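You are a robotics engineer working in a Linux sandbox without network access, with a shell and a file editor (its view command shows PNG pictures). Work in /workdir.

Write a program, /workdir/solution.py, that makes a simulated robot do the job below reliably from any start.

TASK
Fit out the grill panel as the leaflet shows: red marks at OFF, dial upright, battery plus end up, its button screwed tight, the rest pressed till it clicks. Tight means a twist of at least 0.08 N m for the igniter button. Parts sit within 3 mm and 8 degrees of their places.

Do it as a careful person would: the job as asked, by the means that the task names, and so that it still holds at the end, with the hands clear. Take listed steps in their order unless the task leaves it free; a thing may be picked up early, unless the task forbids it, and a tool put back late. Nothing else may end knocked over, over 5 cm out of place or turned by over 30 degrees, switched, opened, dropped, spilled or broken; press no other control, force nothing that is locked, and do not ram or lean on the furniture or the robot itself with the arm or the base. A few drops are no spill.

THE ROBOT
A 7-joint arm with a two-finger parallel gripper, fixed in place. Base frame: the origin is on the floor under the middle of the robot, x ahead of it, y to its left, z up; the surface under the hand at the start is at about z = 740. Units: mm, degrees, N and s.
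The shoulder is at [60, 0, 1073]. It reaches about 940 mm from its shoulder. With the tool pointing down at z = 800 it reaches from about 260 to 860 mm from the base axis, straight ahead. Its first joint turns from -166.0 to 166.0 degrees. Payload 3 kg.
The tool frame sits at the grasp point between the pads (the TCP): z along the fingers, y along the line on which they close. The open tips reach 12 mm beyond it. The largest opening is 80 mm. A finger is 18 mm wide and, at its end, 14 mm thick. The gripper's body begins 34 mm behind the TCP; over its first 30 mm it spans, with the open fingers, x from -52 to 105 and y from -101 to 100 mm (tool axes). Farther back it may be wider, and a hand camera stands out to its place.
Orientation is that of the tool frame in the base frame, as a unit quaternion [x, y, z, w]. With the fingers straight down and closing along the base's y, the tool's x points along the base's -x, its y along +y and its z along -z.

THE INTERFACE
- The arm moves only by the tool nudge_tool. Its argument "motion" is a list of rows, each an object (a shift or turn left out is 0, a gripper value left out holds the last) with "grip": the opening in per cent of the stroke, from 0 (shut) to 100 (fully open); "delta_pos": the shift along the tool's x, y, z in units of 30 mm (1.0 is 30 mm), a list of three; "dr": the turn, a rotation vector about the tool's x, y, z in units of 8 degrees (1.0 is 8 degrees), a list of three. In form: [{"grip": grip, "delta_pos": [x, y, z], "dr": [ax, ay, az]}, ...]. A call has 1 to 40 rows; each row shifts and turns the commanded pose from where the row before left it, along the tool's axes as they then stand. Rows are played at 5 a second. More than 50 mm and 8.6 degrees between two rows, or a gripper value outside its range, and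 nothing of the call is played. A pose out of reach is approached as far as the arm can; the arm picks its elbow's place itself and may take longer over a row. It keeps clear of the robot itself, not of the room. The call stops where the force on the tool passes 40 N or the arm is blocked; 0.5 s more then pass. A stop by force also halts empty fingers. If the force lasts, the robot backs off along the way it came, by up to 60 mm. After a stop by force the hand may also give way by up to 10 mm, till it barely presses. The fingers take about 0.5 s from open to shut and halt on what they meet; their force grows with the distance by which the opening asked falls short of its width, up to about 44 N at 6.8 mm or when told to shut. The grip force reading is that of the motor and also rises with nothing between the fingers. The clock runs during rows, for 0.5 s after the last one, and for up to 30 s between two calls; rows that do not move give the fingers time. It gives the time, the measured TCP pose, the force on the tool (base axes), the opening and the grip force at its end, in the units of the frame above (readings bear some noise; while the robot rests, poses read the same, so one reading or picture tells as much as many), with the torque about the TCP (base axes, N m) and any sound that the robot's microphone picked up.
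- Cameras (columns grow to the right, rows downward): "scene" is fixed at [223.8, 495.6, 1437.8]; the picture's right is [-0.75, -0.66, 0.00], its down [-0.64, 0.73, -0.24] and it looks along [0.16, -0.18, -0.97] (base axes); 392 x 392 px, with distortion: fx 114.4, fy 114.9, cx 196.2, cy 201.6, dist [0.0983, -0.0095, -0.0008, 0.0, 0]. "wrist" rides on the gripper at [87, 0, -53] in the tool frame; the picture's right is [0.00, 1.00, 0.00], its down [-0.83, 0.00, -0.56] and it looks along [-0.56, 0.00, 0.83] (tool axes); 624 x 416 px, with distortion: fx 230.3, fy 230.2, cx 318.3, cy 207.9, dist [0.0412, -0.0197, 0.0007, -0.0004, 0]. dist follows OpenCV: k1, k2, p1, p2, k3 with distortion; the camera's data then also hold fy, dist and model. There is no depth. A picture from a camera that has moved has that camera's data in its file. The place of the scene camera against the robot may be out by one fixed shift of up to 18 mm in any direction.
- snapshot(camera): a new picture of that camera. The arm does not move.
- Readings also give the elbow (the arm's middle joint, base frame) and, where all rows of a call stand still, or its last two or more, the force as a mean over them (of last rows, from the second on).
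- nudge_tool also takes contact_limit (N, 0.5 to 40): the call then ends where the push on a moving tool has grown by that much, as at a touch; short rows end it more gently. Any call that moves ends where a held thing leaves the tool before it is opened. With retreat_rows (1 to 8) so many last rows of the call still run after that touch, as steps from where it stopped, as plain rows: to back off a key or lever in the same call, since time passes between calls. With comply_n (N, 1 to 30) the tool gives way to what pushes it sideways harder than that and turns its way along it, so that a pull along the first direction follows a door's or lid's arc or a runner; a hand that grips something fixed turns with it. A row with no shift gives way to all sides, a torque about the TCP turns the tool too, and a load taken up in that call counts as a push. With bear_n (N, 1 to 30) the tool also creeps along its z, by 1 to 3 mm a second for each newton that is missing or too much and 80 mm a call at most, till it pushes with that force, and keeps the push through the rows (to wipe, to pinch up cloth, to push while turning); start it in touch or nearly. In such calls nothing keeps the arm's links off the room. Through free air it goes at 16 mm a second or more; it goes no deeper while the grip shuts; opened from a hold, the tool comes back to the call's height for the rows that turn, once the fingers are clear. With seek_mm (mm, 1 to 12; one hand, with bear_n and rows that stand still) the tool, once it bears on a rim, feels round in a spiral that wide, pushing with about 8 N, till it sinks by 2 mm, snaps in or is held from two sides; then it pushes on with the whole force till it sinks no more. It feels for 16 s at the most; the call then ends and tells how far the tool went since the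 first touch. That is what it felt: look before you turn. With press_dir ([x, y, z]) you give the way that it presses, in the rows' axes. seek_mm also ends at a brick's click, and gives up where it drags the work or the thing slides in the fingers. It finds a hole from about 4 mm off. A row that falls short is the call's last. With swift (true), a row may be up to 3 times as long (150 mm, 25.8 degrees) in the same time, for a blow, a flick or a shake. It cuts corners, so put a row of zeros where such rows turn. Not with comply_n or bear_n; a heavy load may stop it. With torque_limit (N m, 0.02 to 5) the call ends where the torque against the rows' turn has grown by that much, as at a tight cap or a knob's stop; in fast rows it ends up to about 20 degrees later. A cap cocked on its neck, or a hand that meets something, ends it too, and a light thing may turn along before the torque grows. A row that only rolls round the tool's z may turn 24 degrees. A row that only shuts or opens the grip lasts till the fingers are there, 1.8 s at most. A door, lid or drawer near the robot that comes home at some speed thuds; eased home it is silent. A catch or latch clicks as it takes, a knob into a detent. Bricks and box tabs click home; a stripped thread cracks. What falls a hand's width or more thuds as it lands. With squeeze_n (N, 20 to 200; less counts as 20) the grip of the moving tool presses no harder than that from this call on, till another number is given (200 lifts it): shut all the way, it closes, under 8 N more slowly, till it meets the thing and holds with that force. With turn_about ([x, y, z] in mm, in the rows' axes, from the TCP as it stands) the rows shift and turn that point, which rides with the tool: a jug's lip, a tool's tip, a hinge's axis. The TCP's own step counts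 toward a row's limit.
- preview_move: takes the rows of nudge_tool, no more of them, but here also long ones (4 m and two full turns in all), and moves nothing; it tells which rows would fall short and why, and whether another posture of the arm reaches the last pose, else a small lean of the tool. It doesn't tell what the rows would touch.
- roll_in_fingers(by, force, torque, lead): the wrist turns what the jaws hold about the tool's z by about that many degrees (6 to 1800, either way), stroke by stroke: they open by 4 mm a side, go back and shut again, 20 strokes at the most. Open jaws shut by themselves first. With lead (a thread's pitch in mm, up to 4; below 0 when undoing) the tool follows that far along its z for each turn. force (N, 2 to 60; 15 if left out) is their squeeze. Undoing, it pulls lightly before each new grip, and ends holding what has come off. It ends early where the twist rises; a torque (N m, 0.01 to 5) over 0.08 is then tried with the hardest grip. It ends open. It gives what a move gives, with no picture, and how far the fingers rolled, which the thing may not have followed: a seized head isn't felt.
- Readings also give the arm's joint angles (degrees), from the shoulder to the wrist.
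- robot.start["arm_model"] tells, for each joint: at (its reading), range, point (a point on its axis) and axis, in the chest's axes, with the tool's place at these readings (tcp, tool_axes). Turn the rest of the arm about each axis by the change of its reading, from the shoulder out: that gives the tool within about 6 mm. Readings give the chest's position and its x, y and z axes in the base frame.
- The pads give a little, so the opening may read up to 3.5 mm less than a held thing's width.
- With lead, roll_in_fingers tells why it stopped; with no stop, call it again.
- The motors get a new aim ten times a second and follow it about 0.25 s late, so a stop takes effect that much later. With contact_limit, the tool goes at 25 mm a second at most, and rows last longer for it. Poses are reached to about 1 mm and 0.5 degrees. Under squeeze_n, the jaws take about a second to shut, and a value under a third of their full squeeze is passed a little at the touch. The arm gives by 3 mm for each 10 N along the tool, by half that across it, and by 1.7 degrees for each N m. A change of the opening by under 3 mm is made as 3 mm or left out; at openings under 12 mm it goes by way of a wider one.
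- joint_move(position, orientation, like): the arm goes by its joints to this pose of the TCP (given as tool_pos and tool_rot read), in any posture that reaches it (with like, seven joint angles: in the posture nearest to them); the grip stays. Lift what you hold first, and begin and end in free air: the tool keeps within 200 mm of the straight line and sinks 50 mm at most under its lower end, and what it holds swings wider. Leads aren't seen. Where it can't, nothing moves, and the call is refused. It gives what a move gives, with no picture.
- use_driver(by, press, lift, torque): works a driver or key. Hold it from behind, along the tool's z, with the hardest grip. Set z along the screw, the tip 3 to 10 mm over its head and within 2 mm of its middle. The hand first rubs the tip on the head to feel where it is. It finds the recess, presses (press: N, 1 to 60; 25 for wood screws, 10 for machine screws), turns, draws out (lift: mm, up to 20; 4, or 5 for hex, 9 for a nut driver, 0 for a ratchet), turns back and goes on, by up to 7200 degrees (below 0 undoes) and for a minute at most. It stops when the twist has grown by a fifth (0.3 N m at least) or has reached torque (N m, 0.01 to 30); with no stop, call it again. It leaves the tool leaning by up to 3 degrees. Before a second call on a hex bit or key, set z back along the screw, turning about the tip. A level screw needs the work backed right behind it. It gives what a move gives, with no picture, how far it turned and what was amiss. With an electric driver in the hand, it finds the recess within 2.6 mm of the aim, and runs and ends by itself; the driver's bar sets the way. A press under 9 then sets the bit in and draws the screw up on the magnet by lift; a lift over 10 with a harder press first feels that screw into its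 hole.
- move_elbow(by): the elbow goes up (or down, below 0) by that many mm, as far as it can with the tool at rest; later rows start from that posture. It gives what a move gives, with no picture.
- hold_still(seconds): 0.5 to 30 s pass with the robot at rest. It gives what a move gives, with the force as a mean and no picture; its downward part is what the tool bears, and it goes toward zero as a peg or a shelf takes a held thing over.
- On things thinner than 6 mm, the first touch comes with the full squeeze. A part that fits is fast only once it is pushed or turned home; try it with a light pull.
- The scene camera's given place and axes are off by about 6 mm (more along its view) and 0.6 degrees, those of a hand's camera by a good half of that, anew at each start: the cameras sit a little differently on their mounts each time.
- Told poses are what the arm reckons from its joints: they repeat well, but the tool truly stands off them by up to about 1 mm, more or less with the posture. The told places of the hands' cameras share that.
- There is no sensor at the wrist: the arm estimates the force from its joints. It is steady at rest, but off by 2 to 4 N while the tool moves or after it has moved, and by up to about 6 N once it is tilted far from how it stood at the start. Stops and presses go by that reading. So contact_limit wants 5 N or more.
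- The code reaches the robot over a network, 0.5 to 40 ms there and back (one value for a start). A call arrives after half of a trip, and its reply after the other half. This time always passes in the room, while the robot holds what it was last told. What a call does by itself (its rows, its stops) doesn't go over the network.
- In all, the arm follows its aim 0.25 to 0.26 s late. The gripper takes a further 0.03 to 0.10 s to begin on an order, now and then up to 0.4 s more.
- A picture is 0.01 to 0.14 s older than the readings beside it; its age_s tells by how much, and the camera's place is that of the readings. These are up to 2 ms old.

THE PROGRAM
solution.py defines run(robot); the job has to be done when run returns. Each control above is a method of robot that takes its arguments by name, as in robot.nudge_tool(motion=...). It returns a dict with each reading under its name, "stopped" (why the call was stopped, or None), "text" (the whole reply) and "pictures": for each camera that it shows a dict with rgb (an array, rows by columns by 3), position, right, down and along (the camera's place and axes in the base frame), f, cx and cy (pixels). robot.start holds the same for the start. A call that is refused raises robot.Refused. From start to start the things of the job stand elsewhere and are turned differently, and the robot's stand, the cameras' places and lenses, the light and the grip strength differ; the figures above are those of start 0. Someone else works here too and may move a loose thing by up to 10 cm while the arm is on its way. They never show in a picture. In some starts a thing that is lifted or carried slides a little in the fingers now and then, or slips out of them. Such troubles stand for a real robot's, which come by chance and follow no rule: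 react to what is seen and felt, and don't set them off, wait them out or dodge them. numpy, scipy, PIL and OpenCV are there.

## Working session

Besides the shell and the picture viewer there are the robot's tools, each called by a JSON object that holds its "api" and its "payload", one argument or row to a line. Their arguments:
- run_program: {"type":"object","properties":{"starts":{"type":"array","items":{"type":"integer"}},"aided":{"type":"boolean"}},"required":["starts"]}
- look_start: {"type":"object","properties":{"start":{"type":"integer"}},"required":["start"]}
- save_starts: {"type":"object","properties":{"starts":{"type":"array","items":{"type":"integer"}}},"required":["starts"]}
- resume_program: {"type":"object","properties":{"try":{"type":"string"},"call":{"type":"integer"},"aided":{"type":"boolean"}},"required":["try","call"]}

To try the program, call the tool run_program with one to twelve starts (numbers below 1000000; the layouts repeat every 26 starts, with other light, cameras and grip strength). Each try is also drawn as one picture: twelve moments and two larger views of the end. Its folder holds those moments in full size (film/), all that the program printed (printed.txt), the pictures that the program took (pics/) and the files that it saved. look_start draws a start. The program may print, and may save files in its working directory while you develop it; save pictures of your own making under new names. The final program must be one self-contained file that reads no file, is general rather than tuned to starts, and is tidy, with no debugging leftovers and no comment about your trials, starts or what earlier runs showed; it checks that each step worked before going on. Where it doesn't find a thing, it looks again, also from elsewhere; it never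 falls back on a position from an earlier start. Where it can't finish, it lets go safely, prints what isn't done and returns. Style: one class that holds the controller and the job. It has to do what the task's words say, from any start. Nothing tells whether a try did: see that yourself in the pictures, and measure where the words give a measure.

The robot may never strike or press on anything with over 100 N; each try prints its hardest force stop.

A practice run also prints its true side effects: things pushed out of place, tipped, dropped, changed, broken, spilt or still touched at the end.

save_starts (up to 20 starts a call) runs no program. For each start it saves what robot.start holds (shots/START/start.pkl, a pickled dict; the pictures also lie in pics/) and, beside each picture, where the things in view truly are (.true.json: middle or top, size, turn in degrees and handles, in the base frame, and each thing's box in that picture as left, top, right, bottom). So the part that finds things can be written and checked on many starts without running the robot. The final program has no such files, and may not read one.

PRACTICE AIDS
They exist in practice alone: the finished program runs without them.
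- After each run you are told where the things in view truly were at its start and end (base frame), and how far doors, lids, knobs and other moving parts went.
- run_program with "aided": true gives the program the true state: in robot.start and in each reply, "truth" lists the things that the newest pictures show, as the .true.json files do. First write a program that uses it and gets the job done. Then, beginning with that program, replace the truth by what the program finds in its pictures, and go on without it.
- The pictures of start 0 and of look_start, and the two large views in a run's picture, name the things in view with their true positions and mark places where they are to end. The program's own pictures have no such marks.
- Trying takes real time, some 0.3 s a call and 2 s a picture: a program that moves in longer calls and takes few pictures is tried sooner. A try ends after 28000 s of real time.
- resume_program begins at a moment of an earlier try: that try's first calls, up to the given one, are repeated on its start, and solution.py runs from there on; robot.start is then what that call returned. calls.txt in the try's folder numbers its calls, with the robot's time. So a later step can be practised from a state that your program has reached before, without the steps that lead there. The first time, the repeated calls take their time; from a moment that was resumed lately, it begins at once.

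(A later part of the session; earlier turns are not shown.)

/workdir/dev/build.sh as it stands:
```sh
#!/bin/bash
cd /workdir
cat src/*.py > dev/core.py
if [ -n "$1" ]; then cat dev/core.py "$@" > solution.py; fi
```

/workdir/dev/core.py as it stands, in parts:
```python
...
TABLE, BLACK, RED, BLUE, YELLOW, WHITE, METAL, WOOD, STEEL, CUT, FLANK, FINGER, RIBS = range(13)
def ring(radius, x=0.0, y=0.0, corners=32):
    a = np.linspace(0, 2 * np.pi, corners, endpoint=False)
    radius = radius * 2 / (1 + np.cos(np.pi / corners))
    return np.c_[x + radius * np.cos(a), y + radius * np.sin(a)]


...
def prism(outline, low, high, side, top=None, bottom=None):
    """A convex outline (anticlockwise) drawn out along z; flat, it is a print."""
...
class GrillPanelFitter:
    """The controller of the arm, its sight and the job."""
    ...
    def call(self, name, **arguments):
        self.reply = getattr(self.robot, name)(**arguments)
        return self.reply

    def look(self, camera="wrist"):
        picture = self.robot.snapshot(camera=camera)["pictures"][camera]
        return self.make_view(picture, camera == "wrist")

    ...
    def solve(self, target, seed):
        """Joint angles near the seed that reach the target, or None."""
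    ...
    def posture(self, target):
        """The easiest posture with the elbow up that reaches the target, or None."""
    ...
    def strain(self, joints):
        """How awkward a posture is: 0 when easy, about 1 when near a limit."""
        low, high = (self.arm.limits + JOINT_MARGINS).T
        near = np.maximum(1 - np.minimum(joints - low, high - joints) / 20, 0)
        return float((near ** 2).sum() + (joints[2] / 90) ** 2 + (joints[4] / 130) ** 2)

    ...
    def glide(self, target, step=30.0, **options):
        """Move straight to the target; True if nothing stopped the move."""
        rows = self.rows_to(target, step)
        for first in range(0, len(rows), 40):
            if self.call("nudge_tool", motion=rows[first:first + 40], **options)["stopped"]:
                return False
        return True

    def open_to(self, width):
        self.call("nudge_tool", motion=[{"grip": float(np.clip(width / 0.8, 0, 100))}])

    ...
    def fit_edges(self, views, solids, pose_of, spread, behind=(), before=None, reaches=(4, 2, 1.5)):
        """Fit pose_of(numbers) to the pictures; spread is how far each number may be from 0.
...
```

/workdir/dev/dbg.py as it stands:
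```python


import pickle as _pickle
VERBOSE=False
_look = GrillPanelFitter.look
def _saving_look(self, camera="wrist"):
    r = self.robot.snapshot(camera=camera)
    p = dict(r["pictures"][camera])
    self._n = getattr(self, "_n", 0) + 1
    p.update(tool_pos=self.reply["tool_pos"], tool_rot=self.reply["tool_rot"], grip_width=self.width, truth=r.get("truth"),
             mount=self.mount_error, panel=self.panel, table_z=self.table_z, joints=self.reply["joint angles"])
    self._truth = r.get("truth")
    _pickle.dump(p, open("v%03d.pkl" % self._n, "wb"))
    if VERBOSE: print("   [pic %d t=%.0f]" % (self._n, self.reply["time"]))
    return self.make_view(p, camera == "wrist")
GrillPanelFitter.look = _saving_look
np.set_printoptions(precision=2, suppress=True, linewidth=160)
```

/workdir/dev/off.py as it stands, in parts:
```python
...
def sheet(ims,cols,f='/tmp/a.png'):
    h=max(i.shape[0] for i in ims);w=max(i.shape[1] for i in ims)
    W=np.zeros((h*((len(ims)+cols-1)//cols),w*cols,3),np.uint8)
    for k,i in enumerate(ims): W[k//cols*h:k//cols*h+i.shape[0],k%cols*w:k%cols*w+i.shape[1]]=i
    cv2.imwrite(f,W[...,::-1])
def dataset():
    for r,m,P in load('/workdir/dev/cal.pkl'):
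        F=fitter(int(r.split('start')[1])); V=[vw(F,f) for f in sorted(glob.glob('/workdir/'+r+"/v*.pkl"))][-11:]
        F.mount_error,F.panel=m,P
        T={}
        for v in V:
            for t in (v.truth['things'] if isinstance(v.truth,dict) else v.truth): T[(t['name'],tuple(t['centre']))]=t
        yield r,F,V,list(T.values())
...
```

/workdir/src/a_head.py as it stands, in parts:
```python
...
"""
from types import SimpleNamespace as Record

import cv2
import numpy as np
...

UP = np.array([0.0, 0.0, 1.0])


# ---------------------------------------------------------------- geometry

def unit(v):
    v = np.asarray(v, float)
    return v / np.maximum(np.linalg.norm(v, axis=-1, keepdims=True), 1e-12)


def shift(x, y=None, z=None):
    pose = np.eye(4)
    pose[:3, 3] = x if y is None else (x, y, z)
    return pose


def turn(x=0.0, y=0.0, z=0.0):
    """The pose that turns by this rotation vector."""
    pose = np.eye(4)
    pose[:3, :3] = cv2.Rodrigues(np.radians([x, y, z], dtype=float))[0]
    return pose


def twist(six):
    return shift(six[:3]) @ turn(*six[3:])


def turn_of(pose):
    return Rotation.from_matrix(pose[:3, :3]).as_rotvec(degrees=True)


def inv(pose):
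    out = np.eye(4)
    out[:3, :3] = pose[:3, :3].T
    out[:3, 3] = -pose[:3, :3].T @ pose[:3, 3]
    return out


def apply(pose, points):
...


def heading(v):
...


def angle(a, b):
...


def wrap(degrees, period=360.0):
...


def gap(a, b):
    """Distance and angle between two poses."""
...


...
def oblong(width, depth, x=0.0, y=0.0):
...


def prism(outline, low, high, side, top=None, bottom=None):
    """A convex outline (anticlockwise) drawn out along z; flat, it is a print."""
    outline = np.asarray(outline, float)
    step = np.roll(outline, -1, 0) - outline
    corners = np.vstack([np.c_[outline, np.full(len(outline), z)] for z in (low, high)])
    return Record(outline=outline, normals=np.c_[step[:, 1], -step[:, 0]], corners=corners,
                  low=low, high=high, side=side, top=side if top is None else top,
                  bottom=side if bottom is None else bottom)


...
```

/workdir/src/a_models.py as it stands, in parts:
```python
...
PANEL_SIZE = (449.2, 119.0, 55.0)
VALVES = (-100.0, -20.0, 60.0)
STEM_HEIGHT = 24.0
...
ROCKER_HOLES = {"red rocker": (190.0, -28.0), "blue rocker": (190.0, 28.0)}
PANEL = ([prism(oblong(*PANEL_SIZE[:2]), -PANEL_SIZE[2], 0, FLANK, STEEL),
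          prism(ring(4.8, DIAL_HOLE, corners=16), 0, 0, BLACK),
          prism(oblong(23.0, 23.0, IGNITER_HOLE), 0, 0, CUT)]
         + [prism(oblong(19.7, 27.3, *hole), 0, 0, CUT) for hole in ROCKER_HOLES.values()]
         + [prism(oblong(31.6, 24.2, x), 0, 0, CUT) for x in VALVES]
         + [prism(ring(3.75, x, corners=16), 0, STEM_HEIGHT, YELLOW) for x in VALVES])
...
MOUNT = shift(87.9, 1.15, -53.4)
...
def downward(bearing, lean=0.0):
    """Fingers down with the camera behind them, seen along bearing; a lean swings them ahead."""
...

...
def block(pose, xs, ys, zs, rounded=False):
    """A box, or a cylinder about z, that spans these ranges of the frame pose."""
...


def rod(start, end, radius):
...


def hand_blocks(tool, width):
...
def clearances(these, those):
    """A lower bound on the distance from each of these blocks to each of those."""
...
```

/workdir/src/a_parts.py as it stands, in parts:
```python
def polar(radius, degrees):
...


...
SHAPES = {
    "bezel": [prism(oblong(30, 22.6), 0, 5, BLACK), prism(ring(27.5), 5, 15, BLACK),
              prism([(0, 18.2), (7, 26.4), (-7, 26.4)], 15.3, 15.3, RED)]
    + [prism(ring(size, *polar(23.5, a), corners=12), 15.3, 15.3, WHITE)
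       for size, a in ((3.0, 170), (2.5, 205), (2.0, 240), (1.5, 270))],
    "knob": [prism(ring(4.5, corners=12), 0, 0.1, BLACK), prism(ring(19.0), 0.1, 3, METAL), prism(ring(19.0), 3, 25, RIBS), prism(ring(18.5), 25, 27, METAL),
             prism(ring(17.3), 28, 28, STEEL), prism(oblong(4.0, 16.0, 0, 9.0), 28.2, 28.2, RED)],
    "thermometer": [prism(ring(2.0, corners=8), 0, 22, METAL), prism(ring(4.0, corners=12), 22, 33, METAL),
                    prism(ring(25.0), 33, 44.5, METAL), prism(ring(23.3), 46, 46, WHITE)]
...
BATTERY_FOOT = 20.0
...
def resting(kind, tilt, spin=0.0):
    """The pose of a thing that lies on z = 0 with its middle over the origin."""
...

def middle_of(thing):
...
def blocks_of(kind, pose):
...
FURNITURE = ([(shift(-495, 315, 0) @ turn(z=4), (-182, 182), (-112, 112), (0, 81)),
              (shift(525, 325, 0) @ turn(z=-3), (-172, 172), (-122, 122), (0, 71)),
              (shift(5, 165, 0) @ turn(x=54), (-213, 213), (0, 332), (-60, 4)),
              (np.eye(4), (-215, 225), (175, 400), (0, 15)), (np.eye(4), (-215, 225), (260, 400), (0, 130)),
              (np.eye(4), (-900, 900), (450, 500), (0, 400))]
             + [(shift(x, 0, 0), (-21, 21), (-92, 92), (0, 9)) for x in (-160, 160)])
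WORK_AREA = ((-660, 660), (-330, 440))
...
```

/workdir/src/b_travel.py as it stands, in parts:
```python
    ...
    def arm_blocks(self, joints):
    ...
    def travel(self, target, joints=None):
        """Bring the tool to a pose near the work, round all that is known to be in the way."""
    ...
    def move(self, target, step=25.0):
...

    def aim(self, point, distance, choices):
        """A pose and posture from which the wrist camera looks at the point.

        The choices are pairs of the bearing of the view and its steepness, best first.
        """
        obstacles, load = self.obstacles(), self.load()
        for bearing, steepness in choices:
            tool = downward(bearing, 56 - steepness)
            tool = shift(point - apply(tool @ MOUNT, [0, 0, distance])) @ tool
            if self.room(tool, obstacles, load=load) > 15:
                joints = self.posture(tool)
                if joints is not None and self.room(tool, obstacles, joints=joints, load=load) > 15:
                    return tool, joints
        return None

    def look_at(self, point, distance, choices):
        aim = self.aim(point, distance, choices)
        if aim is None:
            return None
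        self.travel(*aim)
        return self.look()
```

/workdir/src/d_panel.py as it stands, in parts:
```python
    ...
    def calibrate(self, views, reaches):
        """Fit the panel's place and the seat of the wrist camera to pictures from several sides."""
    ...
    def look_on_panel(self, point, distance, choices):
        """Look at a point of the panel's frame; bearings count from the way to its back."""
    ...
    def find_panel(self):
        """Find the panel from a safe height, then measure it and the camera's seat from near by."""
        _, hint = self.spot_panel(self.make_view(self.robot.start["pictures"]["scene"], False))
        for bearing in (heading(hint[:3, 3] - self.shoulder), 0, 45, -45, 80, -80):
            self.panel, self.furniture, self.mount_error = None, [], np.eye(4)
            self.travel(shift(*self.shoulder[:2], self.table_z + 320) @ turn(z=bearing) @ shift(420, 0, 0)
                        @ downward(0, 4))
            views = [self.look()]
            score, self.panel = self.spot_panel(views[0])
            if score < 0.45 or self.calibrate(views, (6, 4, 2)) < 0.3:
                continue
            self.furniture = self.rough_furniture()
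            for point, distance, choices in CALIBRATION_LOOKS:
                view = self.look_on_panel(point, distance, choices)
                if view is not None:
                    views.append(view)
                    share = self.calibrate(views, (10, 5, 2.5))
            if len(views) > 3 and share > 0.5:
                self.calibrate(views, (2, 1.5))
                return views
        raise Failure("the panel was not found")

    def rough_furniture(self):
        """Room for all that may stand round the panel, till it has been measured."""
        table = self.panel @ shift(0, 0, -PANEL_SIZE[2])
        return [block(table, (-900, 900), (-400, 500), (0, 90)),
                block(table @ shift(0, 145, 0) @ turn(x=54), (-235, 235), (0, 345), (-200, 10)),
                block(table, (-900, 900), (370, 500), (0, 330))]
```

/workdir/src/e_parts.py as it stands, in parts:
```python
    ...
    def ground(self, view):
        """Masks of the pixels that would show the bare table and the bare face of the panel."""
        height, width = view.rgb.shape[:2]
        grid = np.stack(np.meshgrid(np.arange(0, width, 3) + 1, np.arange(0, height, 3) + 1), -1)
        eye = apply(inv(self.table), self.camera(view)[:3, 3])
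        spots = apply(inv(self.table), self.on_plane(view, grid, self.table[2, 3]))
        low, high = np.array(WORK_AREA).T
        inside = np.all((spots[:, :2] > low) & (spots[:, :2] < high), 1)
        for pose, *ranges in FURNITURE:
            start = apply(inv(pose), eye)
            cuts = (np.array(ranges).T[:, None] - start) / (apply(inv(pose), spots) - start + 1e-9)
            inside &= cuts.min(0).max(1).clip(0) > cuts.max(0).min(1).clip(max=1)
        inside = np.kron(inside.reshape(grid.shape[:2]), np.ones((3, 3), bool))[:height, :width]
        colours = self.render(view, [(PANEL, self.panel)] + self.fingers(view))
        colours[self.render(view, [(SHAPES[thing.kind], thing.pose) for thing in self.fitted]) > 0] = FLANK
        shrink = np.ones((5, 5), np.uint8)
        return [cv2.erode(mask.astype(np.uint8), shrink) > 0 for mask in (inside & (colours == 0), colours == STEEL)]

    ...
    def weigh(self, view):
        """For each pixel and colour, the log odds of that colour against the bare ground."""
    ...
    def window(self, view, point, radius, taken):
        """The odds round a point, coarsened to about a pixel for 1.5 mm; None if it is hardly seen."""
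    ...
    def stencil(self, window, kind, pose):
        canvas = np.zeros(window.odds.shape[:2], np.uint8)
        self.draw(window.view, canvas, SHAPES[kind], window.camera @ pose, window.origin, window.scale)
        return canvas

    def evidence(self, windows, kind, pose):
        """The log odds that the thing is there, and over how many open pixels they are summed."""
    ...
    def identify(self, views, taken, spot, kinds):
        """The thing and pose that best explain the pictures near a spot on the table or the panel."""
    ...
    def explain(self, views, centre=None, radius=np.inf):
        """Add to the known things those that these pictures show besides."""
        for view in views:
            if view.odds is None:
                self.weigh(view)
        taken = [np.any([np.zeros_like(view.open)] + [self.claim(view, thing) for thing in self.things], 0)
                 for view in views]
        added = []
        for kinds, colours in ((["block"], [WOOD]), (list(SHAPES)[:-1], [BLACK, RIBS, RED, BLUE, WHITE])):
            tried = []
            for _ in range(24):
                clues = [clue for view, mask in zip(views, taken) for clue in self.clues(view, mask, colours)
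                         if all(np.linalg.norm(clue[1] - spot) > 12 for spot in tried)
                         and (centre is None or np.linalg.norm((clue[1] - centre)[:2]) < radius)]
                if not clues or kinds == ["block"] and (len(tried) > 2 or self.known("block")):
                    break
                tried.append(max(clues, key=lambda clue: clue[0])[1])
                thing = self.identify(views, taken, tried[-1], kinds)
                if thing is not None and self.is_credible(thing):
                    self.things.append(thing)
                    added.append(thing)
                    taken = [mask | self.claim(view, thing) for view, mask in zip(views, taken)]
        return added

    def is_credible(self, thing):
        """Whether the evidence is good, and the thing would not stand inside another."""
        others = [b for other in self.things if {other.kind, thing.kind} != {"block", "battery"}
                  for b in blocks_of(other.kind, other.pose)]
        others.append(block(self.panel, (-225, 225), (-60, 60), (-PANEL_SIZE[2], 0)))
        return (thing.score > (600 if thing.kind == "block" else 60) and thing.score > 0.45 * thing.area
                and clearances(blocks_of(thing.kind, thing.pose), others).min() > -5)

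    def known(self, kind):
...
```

View /tmp/a.png

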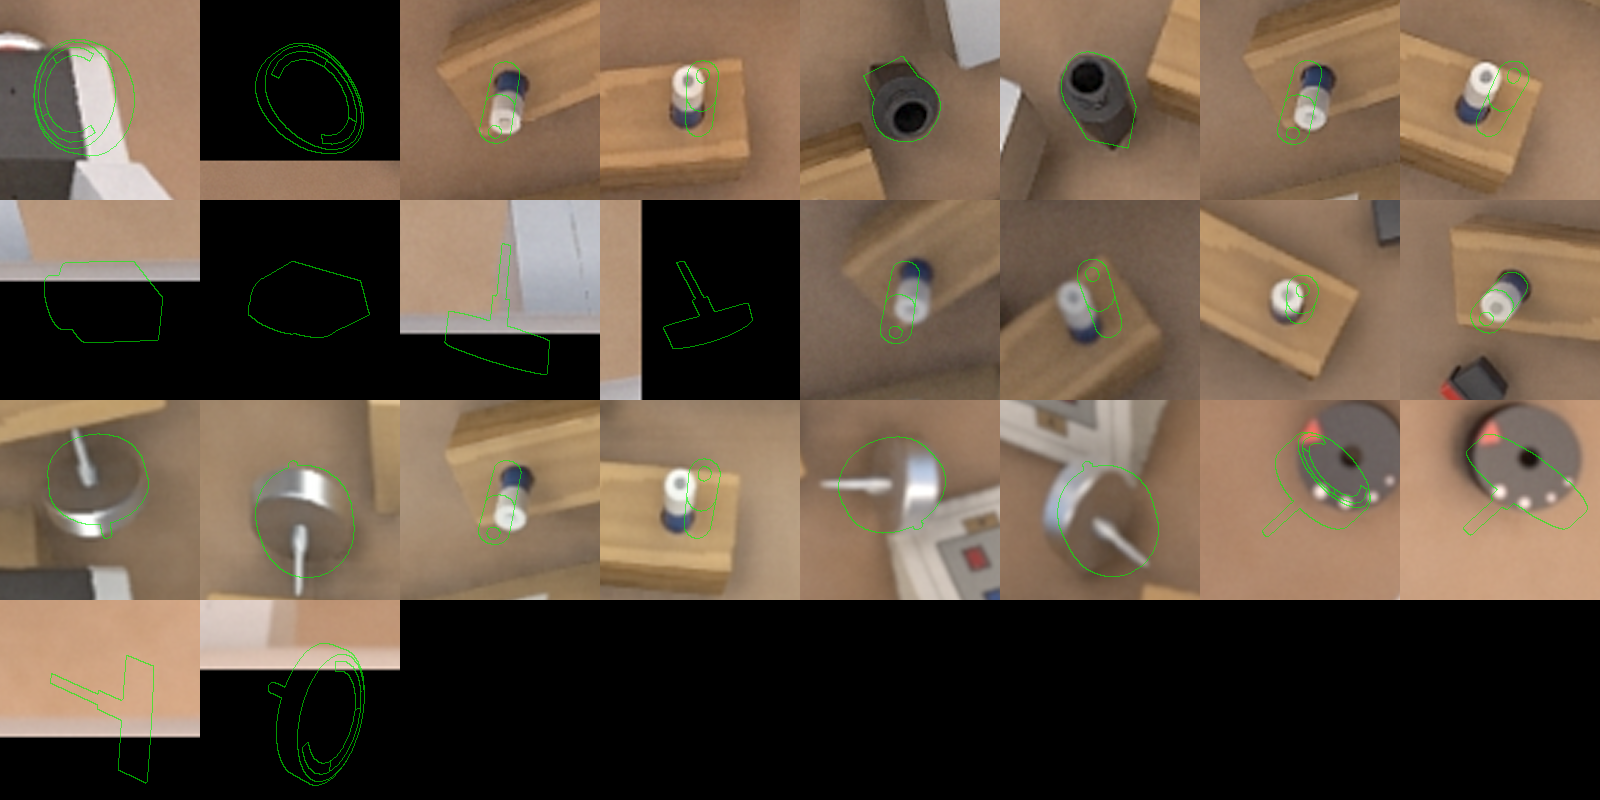

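```bash
cd /workdir; python3 - <<'E'
s=open('src/e_parts.py').read()
s=s.replace("""        shrink = np.ones((5, 5), np.uint8)
""","""        colours[-22:] = FINGER
        shrink = np.ones((5, 5), np.uint8)
""")
s=s.replace("""window.origin, window.scale)
        return canvas""","""window.origin, window.scale)
        if pose[2, 2] < -0.9:
            canvas[canvas == METAL] = STEEL
        return canvas""")
s=s.replace("""                if thing is not None and self.is_credible(thing):""","""                if thing is not None and np.linalg.norm((middle_of(thing) - tried[-1])[:2]) > 15:
                    again = self.identify(views, taken, np.r_[middle_of(thing)[:2], tried[-1][2]], kinds)
                    thing = max(filter(None, (thing, again)), key=self.merit)
                if thing is not None and self.is_credible(thing):""")
s=s.replace("thing.score > 0.45 * thing.area","thing.score > 0.6 * thing.area")
open('src/e_parts.py','w').write(s)
s=open('src/a_parts.py').read()
s=s.replace("prism(ring(2.0, corners=8), 0, 22, METAL), prism(ring(4.0, corners=12), 22, 33, METAL)","prism(ring(2.0, corners=8), 0, 22, STEEL), prism(ring(4.0, corners=12), 22, 33, STEEL)")
open('src/a_parts.py','w').write(s)
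E
dev/build.sh; python3 dev/tdet.py; cat > /tmp/t1.py <<'E'
exec(open('/workdir/dev/off.py').read())
ims=[]
for r,F,V,T in dataset():
    if r[-2:] not in ('27','41'): continue
    for v in (V[6],V[10]):
        F.weigh(v); o=v.odds
        im=np.dstack([o[...,[RED,WHITE]].max(-1),o[...,[WOOD,WHITE]].max(-1),o[...,[BLACK,RIBS,BLUE,WHITE]].max(-1)]).clip(0)*70+v.open[...,None]*40
        ims+=[im.astype(np.uint8)]
sheet(ims,2,'/tmp/b.png')
E
python3 /tmp/t1.py
```

```text
27 13s 13 minm 1.53 ['BAD thermometer/54 s=1883 m=2.27 vs grill thermometer/0 d=50.6 dy=0']
30 13s 13 minm 1.42 ['ok thermometer/180 s=8196 m=2.40 vs grill thermometer/180 d=1.9 dy=0']
32 12s 13 minm 1.60 ['ok thermometer/0 s=6409 m=2.29 vs grill thermometer/0 d=1.0 dy=3', 'BAD housing/0 s=3768 m=1.72 vs igniter housing/0 d=1.4 dy=-25']
34 12s 13 minm 1.70 ['ok thermometer/0 s=6521 m=2.30 vs grill thermometer/0 d=0.8 dy=5']
35 22s 13 minm 1.79 ['ok thermometer/54 s=3859 m=1.79 vs grill thermometer/54 d=1.4 dy=0']
39 11s 13 minm 1.67 ['ok thermometer/0 s=3083 m=2.11 vs grill thermometer/0 d=1.0 dy=0']
41 16s 13 minm 1.41 ['ok thermometer/90 s=3827 m=1.41 vs grill thermometer/90 d=0.7 dy=0']
44 12s 13 minm 1.40 ['ok thermometer/90 s=4681 m=2.04 vs grill thermometer/90 d=3.4 dy=0']
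47 12s 13 minm 1.62 ['ok thermometer/54 s=5586 m=2.02 vs grill thermometer/54 d=1.3 dy=0']
50 19s 13 minm 1.44 ['ok thermometer/0 s=12882 m=2.44 vs grill thermometer/0 d=0.6 dy=3']
```

View /tmp/b.png

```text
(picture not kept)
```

```bash
cd /workdir; python3 - <<'E'
s=open('src/a_head.py').read()
s=s.replace('''def prism(outline''','''def divided(outline, pieces):
    """The same outline with more corners, so that it bends with the lens."""
    return np.vstack([np.linspace(a, b, pieces, endpoint=False) for a, b in zip(outline, np.roll(outline, -1, 0))])


def prism(outline''')
open('src/a_head.py','w').write(s)
s=open('src/a_models.py').read()
s=s.replace("prism(oblong(*PANEL_SIZE[:2]), -PANEL","prism(divided(oblong(*PANEL_SIZE[:2]), 10), -PANEL")
open('src/a_models.py','w').write(s)
s=open('src/a_parts.py').read()
s=s.replace("(shift(x, 0, 0), (-21, 21), (-92, 92), (0, 9)) for x in (-160, 160)","(shift(x, 0, 0), (-23, 23), (-92, 92), (0, 9)) for x in (-164, 164)")
s+='''
# How a part is held. From above: the height of the TCP on it. From the side: the height of
# the pads' middle. For both, the widths across its x and y; a round part has only one.
GRIPS = {"bezel": Record(above=18.5, above_widths=(55,), side=11, side_widths=(55,)),
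         "knob": Record(above=21.0, above_widths=(38,), side=16, side_widths=(38,)),
         "thermometer": Record(above=47.0, above_widths=(50,), side=40, side_widths=(50,)),
         "housing": Record(above=53.5, above_widths=(20,), side=22, side_widths=(22, 22)),
         "battery": Record(above=45.0, above_widths=(14,), side=42, side_widths=(14,)),
         "button": Record(above=19.0, above_widths=(28,), side=13, side_widths=(28,)),
         "red rocker": Record(above=34.5, above_widths=(18, 25), side=19.5, side_widths=(24, 31))}
GRIPS["blue rocker"] = GRIPS["red rocker"]
STANDOFF = 50.0

'''
open('src/a_parts.py','w').write(s)
s=open('src/b_travel.py').read()
a=s.index("    def aim(")
s=s[:a]+'''    def aim(self, point, distance, choices):
        """A pose and posture from which the wrist camera has a free view of the point.

        The choices are pairs of the bearing of the view and its steepness, best first.
        """
        obstacles, load = self.obstacles(), self.load()
        for bearing, steepness in choices:
            tool = downward(bearing, 56 - steepness)
            tool = shift(point - apply(tool @ MOUNT, [0, 0, distance])) @ tool
            sight = rod(*apply(tool @ MOUNT, [[0, 0, 0], [0, 0, distance - 45]]), 8)
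            if self.room(tool, obstacles, load=load) > 15 and clearances([sight], self.furniture).min() > 0:
                joints = self.posture(tool)
                if joints is not None and self.room(tool, obstacles, joints=joints, load=load) > 15:
                    return tool, joints
        return None

    def look_at(self, point, distance, choices):
        aim = self.aim(point, distance, choices)
        if aim is None:
            return None
        self.travel(*aim)
        return self.look()

    def obstacles(self, without=None):
        table = block(np.eye(4), (-2000, 2000), (-2000, 2000), (self.table_z - 100, self.table_z))
        return [table] + self.furniture + [b for thing in self.things + self.fitted if thing is not without
                                           for b in blocks_of(thing.kind, thing.pose)]

    def load(self):
        return [] if self.held is None else blocks_of(self.held.kind, self.held.pose)

'''
open('src/b_travel.py','w').write(s)
s=open('src/d_panel.py').read()
s=s.replace("""                self.calibrate(views, (2, 1.5))
                return views
""","""                self.calibrate(views, (2, 1.5))
                self.table_z = self.table[2, 3]
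                self.furniture = ([block(self.table @ pose, *ranges) for pose, *ranges in FURNITURE]
                                  + [block(self.panel, (-225, 225), (-60, 60), (-PANEL_SIZE[2], 0))]
                                  + [block(self.panel, (x - 4, x + 4), (-4, 4), (0, STEM_HEIGHT), True) for x in VALVES])
                return views
""")
s=s.replace("return [block(table, (-900, 900), (-400, 500), (0, 90)),","return [block(table, (-900, 900), (-400, 500), (0, 85)),")
open('src/d_panel.py','w').write(s)
s=open('src/e_parts.py').read()
s+='''    def survey(self):
        """Look over the whole table from above and note where everything lies."""
        self.open_to(0)
        steep = [(180, 90), (160, 90), (-160, 90), (135, 90), (-135, 90), (0, 80), (0, 70), (0, 60)]
        looks = [((370, 20), 350, steep), ((300, -170), 350, [(0, 80), (0, 68)] + steep), ((0, -100), 350, steep),
                 ((-300, -170), 350, [(0, 80), (0, 68)] + steep), ((-370, 20), 350, steep)]
        views = [self.look_on_panel((*spot, -PANEL_SIZE[2]), distance, choices) for spot, distance, choices in looks]
        self.things = []
        self.explain([view for view in views if view is not None])

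    def inspect(self, spot):
        """Look at a spot from two sides, and work out afresh what lies there."""
        outward = heading(spot - self.shoulder)
        ways = [(0, 80), (0, 68), (30, 72), (-30, 72), (70, 62), (-70, 62), (110, 62), (-110, 62), (45, 55), (-45, 55),
                (180, 80), (150, 68), (-150, 68), (0, 56), (60, 80), (-60, 80), (25, 46), (-25, 46), (0, 44)]
        views = []
        for distance in (190, 190, 250, 250, 320):
            fresh = [(outward + bearing, steepness) for bearing, steepness in ways if all(
                angle((downward(outward + bearing, 56 - steepness) @ MOUNT)[:3, 2], view.told[:3, 2]) > 27 for view in views)]
            view = self.look_at(spot, distance, fresh) if len(views) < 2 else None
            if view is not None:
                views.append(view)
        if views:
            self.things = [thing for thing in self.things if np.linalg.norm((middle_of(thing) - spot)[:2]) > 65]
            self.forget_moved(views)
            for thing in self.explain(views, spot, 190):
                self.refine(thing, views)
        return views

    def forget_moved(self, views):
        """Drop the things that these pictures should show but do not."""
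        for view in views:
            if view.odds is None:
                self.weigh(view)
        for thing in list(self.things):
            windows = [self.window(view, middle_of(thing), 85 if thing.kind == "block" else 42, np.zeros_like(view.open))
                       for view in views]
            score, area = self.evidence([window for window in windows if window is not None], thing.kind, thing.pose)
            if area > 60 and score < 0.3 * area:
                self.things.remove(thing)

    def refine(self, thing, views):
        """Fit a resting thing's edges closely; gives the share of them that was found."""
        start, middle = thing.pose, middle_of(thing)
        spread = np.array([3, 3, 0.4, 0.7, 0.7, 6, 12 if thing.rolls else 0.01])
        if not thing.tilt % 180:
            spread[3:5] = 0.2

        def pose_of(x):
            return shift(middle) @ twist(x[:6]) @ shift(-middle) @ start @ turn(z=x[6])

        shape = SHAPES[thing.kind]
        if thing.kind == "battery" and self.table_z + 10 < start[2, 3] < self.table_z + 30:
            shape = [prism(shape[0].outline, 38 - BATTERY_FOOT, shape[0].high, BLUE)] + shape[1:]
        thing.pose, share = self.fit_edges(views, shape, pose_of, spread, reaches=(4, 2.5, 1.5))
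        return share

'''
open('src/e_parts.py','w').write(s)
E
cat > src/f_grasp.py <<'E'
    # ------------------------------------------------------ planning grasps

    @staticmethod
    def grasp(centre, closing, approach, width):
        pose = shift(centre)
        pose[:3, :3] = np.c_[np.cross(closing, approach), closing, approach]
        return Record(pose=pose, width=width)

    @staticmethod
    def closings(widths):
        """Level lines along which the fingers can close on an upright part, with its widths."""
        step = 15 if len(widths) == 1 else 90
        return [(np.r_[polar(1, a), 0], widths[a // 90 % len(widths)]) for a in range(0, 360, step)]

    def grasps_from_above(self, thing):
        grip = GRIPS[thing.kind]
        return [self.grasp(UP * grip.above, closing, -UP, width) for closing, width in self.closings(grip.above_widths)]

    def leaning_grasps(self, thing):
        """Grasps that close along a level line and lean about it, in the part's frame."""
        grip, up = GRIPS[thing.kind], thing.pose[2, :3]
        if thing.tilt % 180:
            level = unit(np.cross(UP, up))
            across = int(abs(level[1]) > abs(level[0])) % len(grip.side_widths)
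            if len(grip.side_widths) > 1:
                level = np.eye(3)[across]
            closings, leans = [(level * sign, grip.side_widths[across]) for sign in (1, -1)], range(-56, 57, 4)
        else:
            closings, leans = self.closings(grip.side_widths), range(-49, 50, 7)
        found = []
        for closing, width in closings:
            for lean in leans:
                approach = turn(*closing * lean)[:3, :3] @ -unit(up - closing * (up @ closing))
                found.append(self.grasp(UP * grip.side - 3 * approach, closing, approach, width))
        return found

    def level_under(self, point):
        x, y, _ = apply(inv(self.panel), point)
        return self.panel[2, 3] if abs(x) < PANEL_SIZE[0] / 2 and abs(y) < PANEL_SIZE[1] / 2 else self.table_z

    def raised(self, grasp, pose):
        """The grasp moved up so that the finger tips stay off what the part rests on."""
        tool = pose @ grasp.pose
        lowest = apply(tool, [[9, 0, 12], [-9, 0, 12]])[:, 2].min()
        lift = max(0.0, self.level_under(tool[:3, 3]) + 2.0 - lowest)
        return Record(pose=shift(pose[2, :3] * lift) @ grasp.pose, width=grasp.width)

    def access(self, tool, width, obstacles):
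        """Cost, opening and posture for taking hold or letting go at a pose; None if it cannot be done."""
        back = tool @ shift(0, 0, -STANDOFF)
        for play in (11, 7, 4):
            opening = min(80, width + 2 * play)
            spare = clearances(hand_blocks(tool, opening) + hand_blocks(tool, width)[7:], obstacles) - HAND_MARGINS
            spare[7:, 0] += 8 * (spare[7:, 0] > 0)
            if spare.min() > (1.5 if play > 4 else 0):
                break
        else:
            return None
        if min(self.room(tool @ shift(0, 0, -STANDOFF * share), obstacles, opening) for share in (0.3, 0.6, 1)) < 3:
            return None
        joints = self.posture(tool)
        if joints is None or clearances(self.arm_blocks(joints), obstacles).min() < 8:
            return None
        if any(self.solve(pose, joints) is None for pose in (back, shift(0, 0, 35) @ tool)):
            return None
        cost = self.strain(joints) + (11 - play) / 10 + 2.5 / (spare.min() + 2)
        return Record(cost=cost, opening=opening, joints=joints, tool=tool)

    def plan(self, thing, grasps, goals, enough=6):
        """The best way to take the thing and bring it to one of goals(grasp), or None."""
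        obstacles = self.obstacles(without=thing)
        picks = []
        for grasp in grasps:
            grasp = self.raised(grasp, thing.pose)
            lean = angle((thing.pose @ grasp.pose)[:3, 2], -UP)
            options = goals(grasp)
            pick = self.access(thing.pose @ grasp.pose, grasp.width, obstacles) if options else None
            if pick is not None:
                picks.append((pick.cost + (lean / 50) ** 2 + (angle((options[0] @ grasp.pose)[:3, 2], -UP) / 50) ** 2,
                              grasp, options))
        plans = []
        for cost, grasp, options in sorted(picks, key=lambda pick: pick[0]):
            found = len(plans)
            for goal in options:
                final = self.raised(grasp, goal)
                x, _, z = apply(inv(final.pose), UP * GRIPS[thing.kind].side)
                if final.pose[2, 2] > -0.999 and (abs(x) > 7.5 or z > 10.5):
                    continue
                place = self.access(goal @ final.pose, grasp.width, obstacles)
                pick = place and self.access(thing.pose @ final.pose, grasp.width, obstacles)
                if pick:
                    plans.append(Record(cost=cost + place.cost, grasp=final, pick=pick, place=place, goal=goal))
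                if len(plans) > found + 5:
                    break
            enough -= len(plans) > found
            if not enough:
                break
        return min(plans, key=lambda plan: plan.cost, default=None)

    def free_spots(self, thing):
        """Places on the table with room all round, within easy reach."""
        spots = apply(self.table, [(x, y, 0) for x in range(-480, 481, 30) for y in range(-260, -119, 28)])
        reach = np.linalg.norm((spots - self.shoulder)[:, :2], axis=1)
        room = clearances([block(shift(spot), (-1, 1), (-1, 1), (2, 10)) for spot in spots],
                          self.obstacles(without=thing)[1:]).min(1)
        merit = (np.minimum(room, 120) - 0.4 * np.maximum(np.abs(reach - 500) - 60, 0)
                 - 0.04 * np.linalg.norm(spots - middle_of(thing), axis=1))
        chosen = []
        for k in np.argsort(-merit):
            if room[k] > 45 and len(chosen) < 4 and all(np.linalg.norm(spots[k] - spot) > 70 for spot in chosen):
                chosen.append(spots[k])
        return chosen

    def laid_down(self, thing, tilt, spots):
        """Goals for a grasp: the part turned about the line of the fingers to this tilt, on these spots."""
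        def goals(grasp):
            level = grasp.pose[:3, 1]
            spins = {0.0} if not tilt % 180 else {heading(level) - 90, heading(level) + 90}
            rests = [resting(thing.kind, tilt, -spin) for spin in spins]
            rest = min(rests, key=lambda rest: (rest @ grasp.pose)[2, 2])
            if angle((rest @ grasp.pose)[:3, 2], -UP) > 62:
                return []
            facing = heading(np.cross((rest @ grasp.pose)[:3, 1], UP))
            return [shift(spot) @ turn(z=heading(spot - self.shoulder) + by - facing) @ rest
                    for spot in spots for by in (0, 45, -45, 90, -90, 135, -135, 180)]
        return goals

    # --------------------------------------------------- taking and leaving

    def settle(self, target, **options):
        """Move straight to the target and take out what is left of the error."""
        if not self.glide(target, 8.0, **options):
            return False
        distance, spin = gap(self.tool, target)
        return distance < 0.25 and spin < 0.2 or self.glide(target, **options)

    def pick(self, thing, plan):
        """Take the thing as planned, after a last look; False if it is not as it was."""
        self.open_to(plan.pick.opening)
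        back = plan.pick.tool @ shift(0, 0, -STANDOFF)
        self.travel(back, self.solve(back, plan.pick.joints))
        view = self.look()
        self.forget_moved([view])
        self.explain([view], middle_of(thing), 110)
        if thing not in self.things:
            return False
        before = thing.pose
        self.refine(thing, [view])
        tool = thing.pose @ plan.grasp.pose
        if gap(before, thing.pose)[0] > 4 or self.room(tool, self.obstacles(without=thing)[1:]) < 0:
            return False
        if not self.settle(tool, contact_limit=10):
            self.move(back)
            return False
        self.open_to(0)
        self.things.remove(thing)
        if abs(self.width + 1.5 - plan.grasp.width) > 4:
            self.open_to(plan.pick.opening)
            self.move(back)
            self.things.append(thing)
            return False
        pose = inv(self.tool) @ thing.pose
        off = apply(pose, UP * GRIPS[thing.kind].side)[1]
        self.held = Record(kind=thing.kind, pose=shift(0, -off, 0) @ pose, width=self.width)
        return True

    def measure_held(self, view):
        """Fit the held part's place between the pads; gives the share of its edges that was found."""
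        held, pads = self.held.pose, shift(0, 0, 3)
        round_part = len(GRIPS[self.held.kind].above_widths) == 1

        def pose_of(x):
            return view.tool @ pads @ twist(x[:6]) @ inv(pads) @ held @ turn(z=x[6])

        spread = np.array([2.0, 0.3, 2.0, 0.4, 3.0, 0.4, 3.0 if round_part else 0.01])
        pose, share = self.fit_edges([view], SHAPES[self.held.kind], pose_of, spread, [(PANEL, self.panel)],
                                     reaches=(7, 4, 2, 1.5))
        self.held.pose = inv(view.tool) @ pose
        return share

    def let_go(self, opening):
        """Open the fingers and draw them back; gives the part as it was left."""
        thing = Record(kind=self.held.kind, pose=self.tool @ self.held.pose)
        self.open_to(opening)
        self.held = None
        self.move(self.tool @ shift(0, 0, -STANDOFF), 12)
        return thing

E
cat >> src/a_parts.py <<'E'
HAND_MARGINS = np.array([3.0] * 7 + [0.5, 1.0, 2.0] * 4)[:, None]

E
cat > dev/x1.py <<'E'
def txt(F):
    t=F.reply['text']; keep=[l for l in t.split('\n') if not l.startswith(('time','tool_','force:','ft_t','grip_','joint','elbow','chest'))]
    return ' | '.join(keep)[:330]
def state(F,tag,seat=None):
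    r=F.reply; rel=''
    if seat is not None and F.held is not None:
        d=inv(seat)@F.tool@F.held.pose; rel=f"off {d[:3,3]} {turn_of(d)}"
    print(tag,rel,'F',np.array(r['force']),'T',np.array(r['ft_torque']),'w',r['grip_width'],txt(F))
def truth_err(F,thing):
    T=F._truth['things'] if isinstance(F._truth,dict) else F._truth
    if not T: return
    t=min(T,key=lambda t:np.linalg.norm(middle_of(thing)-t['centre']))
    print('   truth',t['name'],'err',middle_of(thing)-t['centre'],'in panel',apply(inv(F.panel),t['centre']),'yaw',round(wrap(t['yaw']-heading(F.panel[:3,0])),1),'tilt',t['tilt'])
def take(F,kind,seats):
    for _ in range(3):
        th=F.known(kind)[0]; spot=middle_of(th); F.inspect(spot)
        th=min(F.known(kind),key=lambda t:np.linalg.norm(middle_of(t)-spot)); truth_err(F,th)
        t0=time.time(); plan=F.plan(th,F.grasps_from_above(th),lambda g:seats); print(kind,'plan',plan and (plan.cost,plan.pick.opening,plan.place.opening),time.time()-t0)
        if F.pick(th,plan): break
        print('pick failed')
    state(F,'picked'); return plan
def hover(F,plan,h):
    tool=shift(0,0,h)@plan.goal@inv(F.held.pose); F.travel(tool,F.solve(tool,plan.place.joints))
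    v=F.look(); b=F.held.pose; sh=F.measure_held(v); d=F.held.pose@inv(b); print('in hand',round(sh,2),d[:3,3],turn_of(d))
    F.settle(shift(0,0,h)@plan.goal@inv(F.held.pose)); state(F,'hover',plan.goal)
import time
def run(robot):
    F=GrillPanelFitter(robot); F.find_panel(); F.survey(); print([(t.kind,t.tilt) for t in F.things])
    for kind,z,h in (('bezel',-5,35),('knob',10,20)):
        seat=F.panel@shift(VALVES[1],0,z)
        plan=take(F,kind,[seat]); hover(F,plan,h)
        F.glide(shift(0,0,-8)@seat@inv(F.held.pose),5,contact_limit=8); state(F,'touch',seat)
        for n in (8,15,25,30):
            F.call('nudge_tool',motion=[{}]*10,bear_n=n); state(F,f'bear{n}',seat)
        F.glide(shift(0,0,4)@F.tool,2,contact_limit=8); state(F,'pull',seat)
        F.glide(shift(0,0,-6)@F.tool,2,contact_limit=8); state(F,'back',seat)
        th=F.let_go(plan.place.opening); F.fitted.append(th); F.look(); truth_err(F,th)
E
dev/build.sh dev/dbg.py dev/x1.py
```

```text
(no output)
```

{"api": "run_program", "payload": {
  "starts": [32],
  "aided": true
}}

```text
start 32: the program crashed; ended at 77 s after 34 calls; force stops 0; side effects: none; picture: runs/014_start32/film.png
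truly, at the start (base frame, mm): knob bezel middle [454.0, 450.0, 747.0], turned 66.0 degrees; knob bezel middle [497.0, 261.0, 747.0], turned -89.0 degrees; knob bezel middle [671.0, 248.0, 747.0], turned 145.0 degrees; igniter battery middle [682.0, -375.0, 785.0], turned -90.0 degrees; burner knob middle [394.0, 301.0, 754.0], turned 153.0 degrees; burner knob middle [453.0, 73.0, 754.0], turned -150.0 degrees; burner knob middle [533.0, 365.0, 754.0], turned -70.0 degrees; grill thermometer middle [320.0, -195.0, 763.0], turned -95.0 degrees; igniter housing middle [642.0, -244.0, 766.0], turned -107.0 degrees; igniter button middle [607.0, -437.0, 754.0], turned -31.0 degrees; blue rocker middle [480.0, -205.0, 751.0], turned 51.0 degrees; red rocker middle [491.0, -497.0, 751.0], turned 16.0 degrees; leaflet middle [831.0, 0.0, 873.0], turned -90.0 degrees
truly, at the end (base frame, mm): knob bezel middle [454.0, 450.0, 747.0], turned 66.0 degrees; knob bezel middle [497.0, 261.0, 747.0], turned -89.0 degrees; knob bezel middle [671.0, 248.0, 747.0], turned 145.0 degrees; burner knob middle [394.0, 301.0, 754.0], turned 153.0 degrees; burner knob middle [453.0, 73.0, 754.0], turned -150.0 degrees; burner knob middle [533.0, 365.0, 754.0], turned -70.0 degrees; grill thermometer middle [320.0, -195.0, 763.0], turned -95.0 degrees; igniter housing middle [642.0, -244.0, 766.0], turned -107.0 degrees; igniter button middle [607.0, -437.0, 754.0], turned -31.0 degrees; blue rocker middle [480.0, -205.0, 751.0], turned 51.0 degrees; red rocker middle [491.0, -497.0, 751.0], turned 16.0 degrees; leaflet middle [831.0, 0.0, 873.0], turned -90.0 degrees
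[('block', 0), ('bezel', 0), ('bezel', 0), ('bezel', 0), ('thermometer', 0), ('knob', 0), ('knob', 0), ('blue rocker', 81), ('red rocker', 81), ('knob', 0), ('housing', 0), ('button', 0), ('battery', 0)]
   truth knob bezel err [0.56 0.25 0.48] in panel [-255.76  -70.43  -47.58] yaw 1.0 tilt 0
bezel plan (np.float64(1.9664980460859391), 77, 63) 0.4897282123565674
Traceback (most recent call last):
  File "solution.py", line 1379, in run
    plan=take(F,kind,[seat]); hover(F,plan,h)
  File "solution.py", line 1367, in take
    if F.pick(th,plan): break
       ~~~~~~^^^^^^^^^
  File "solution.py", line 1288, in pick
    if thing not in self.things:
       ^^^^^^^^^^^^^^^^^^^^^^^^
ValueError: The truth value of an array with more than one element is ambiguous. Use a.any() or a.all()
```

```bash
cd /workdir; python3 - <<'E'
s=open('src/a_head.py').read()
s=s.replace("from types import SimpleNamespace as Record\n\n","")
s=s.replace('''UP = np.array([0.0, 0.0, 1.0])
''','''UP = np.array([0.0, 0.0, 1.0])


class Record:
    """A bundle of named values."""

    def __init__(self, **values):
        self.__dict__.update(values)
''')
open('src/a_head.py','w').write(s)
E
dev/build.sh dev/dbg.py dev/x1.py
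```

```text
(no output)
```

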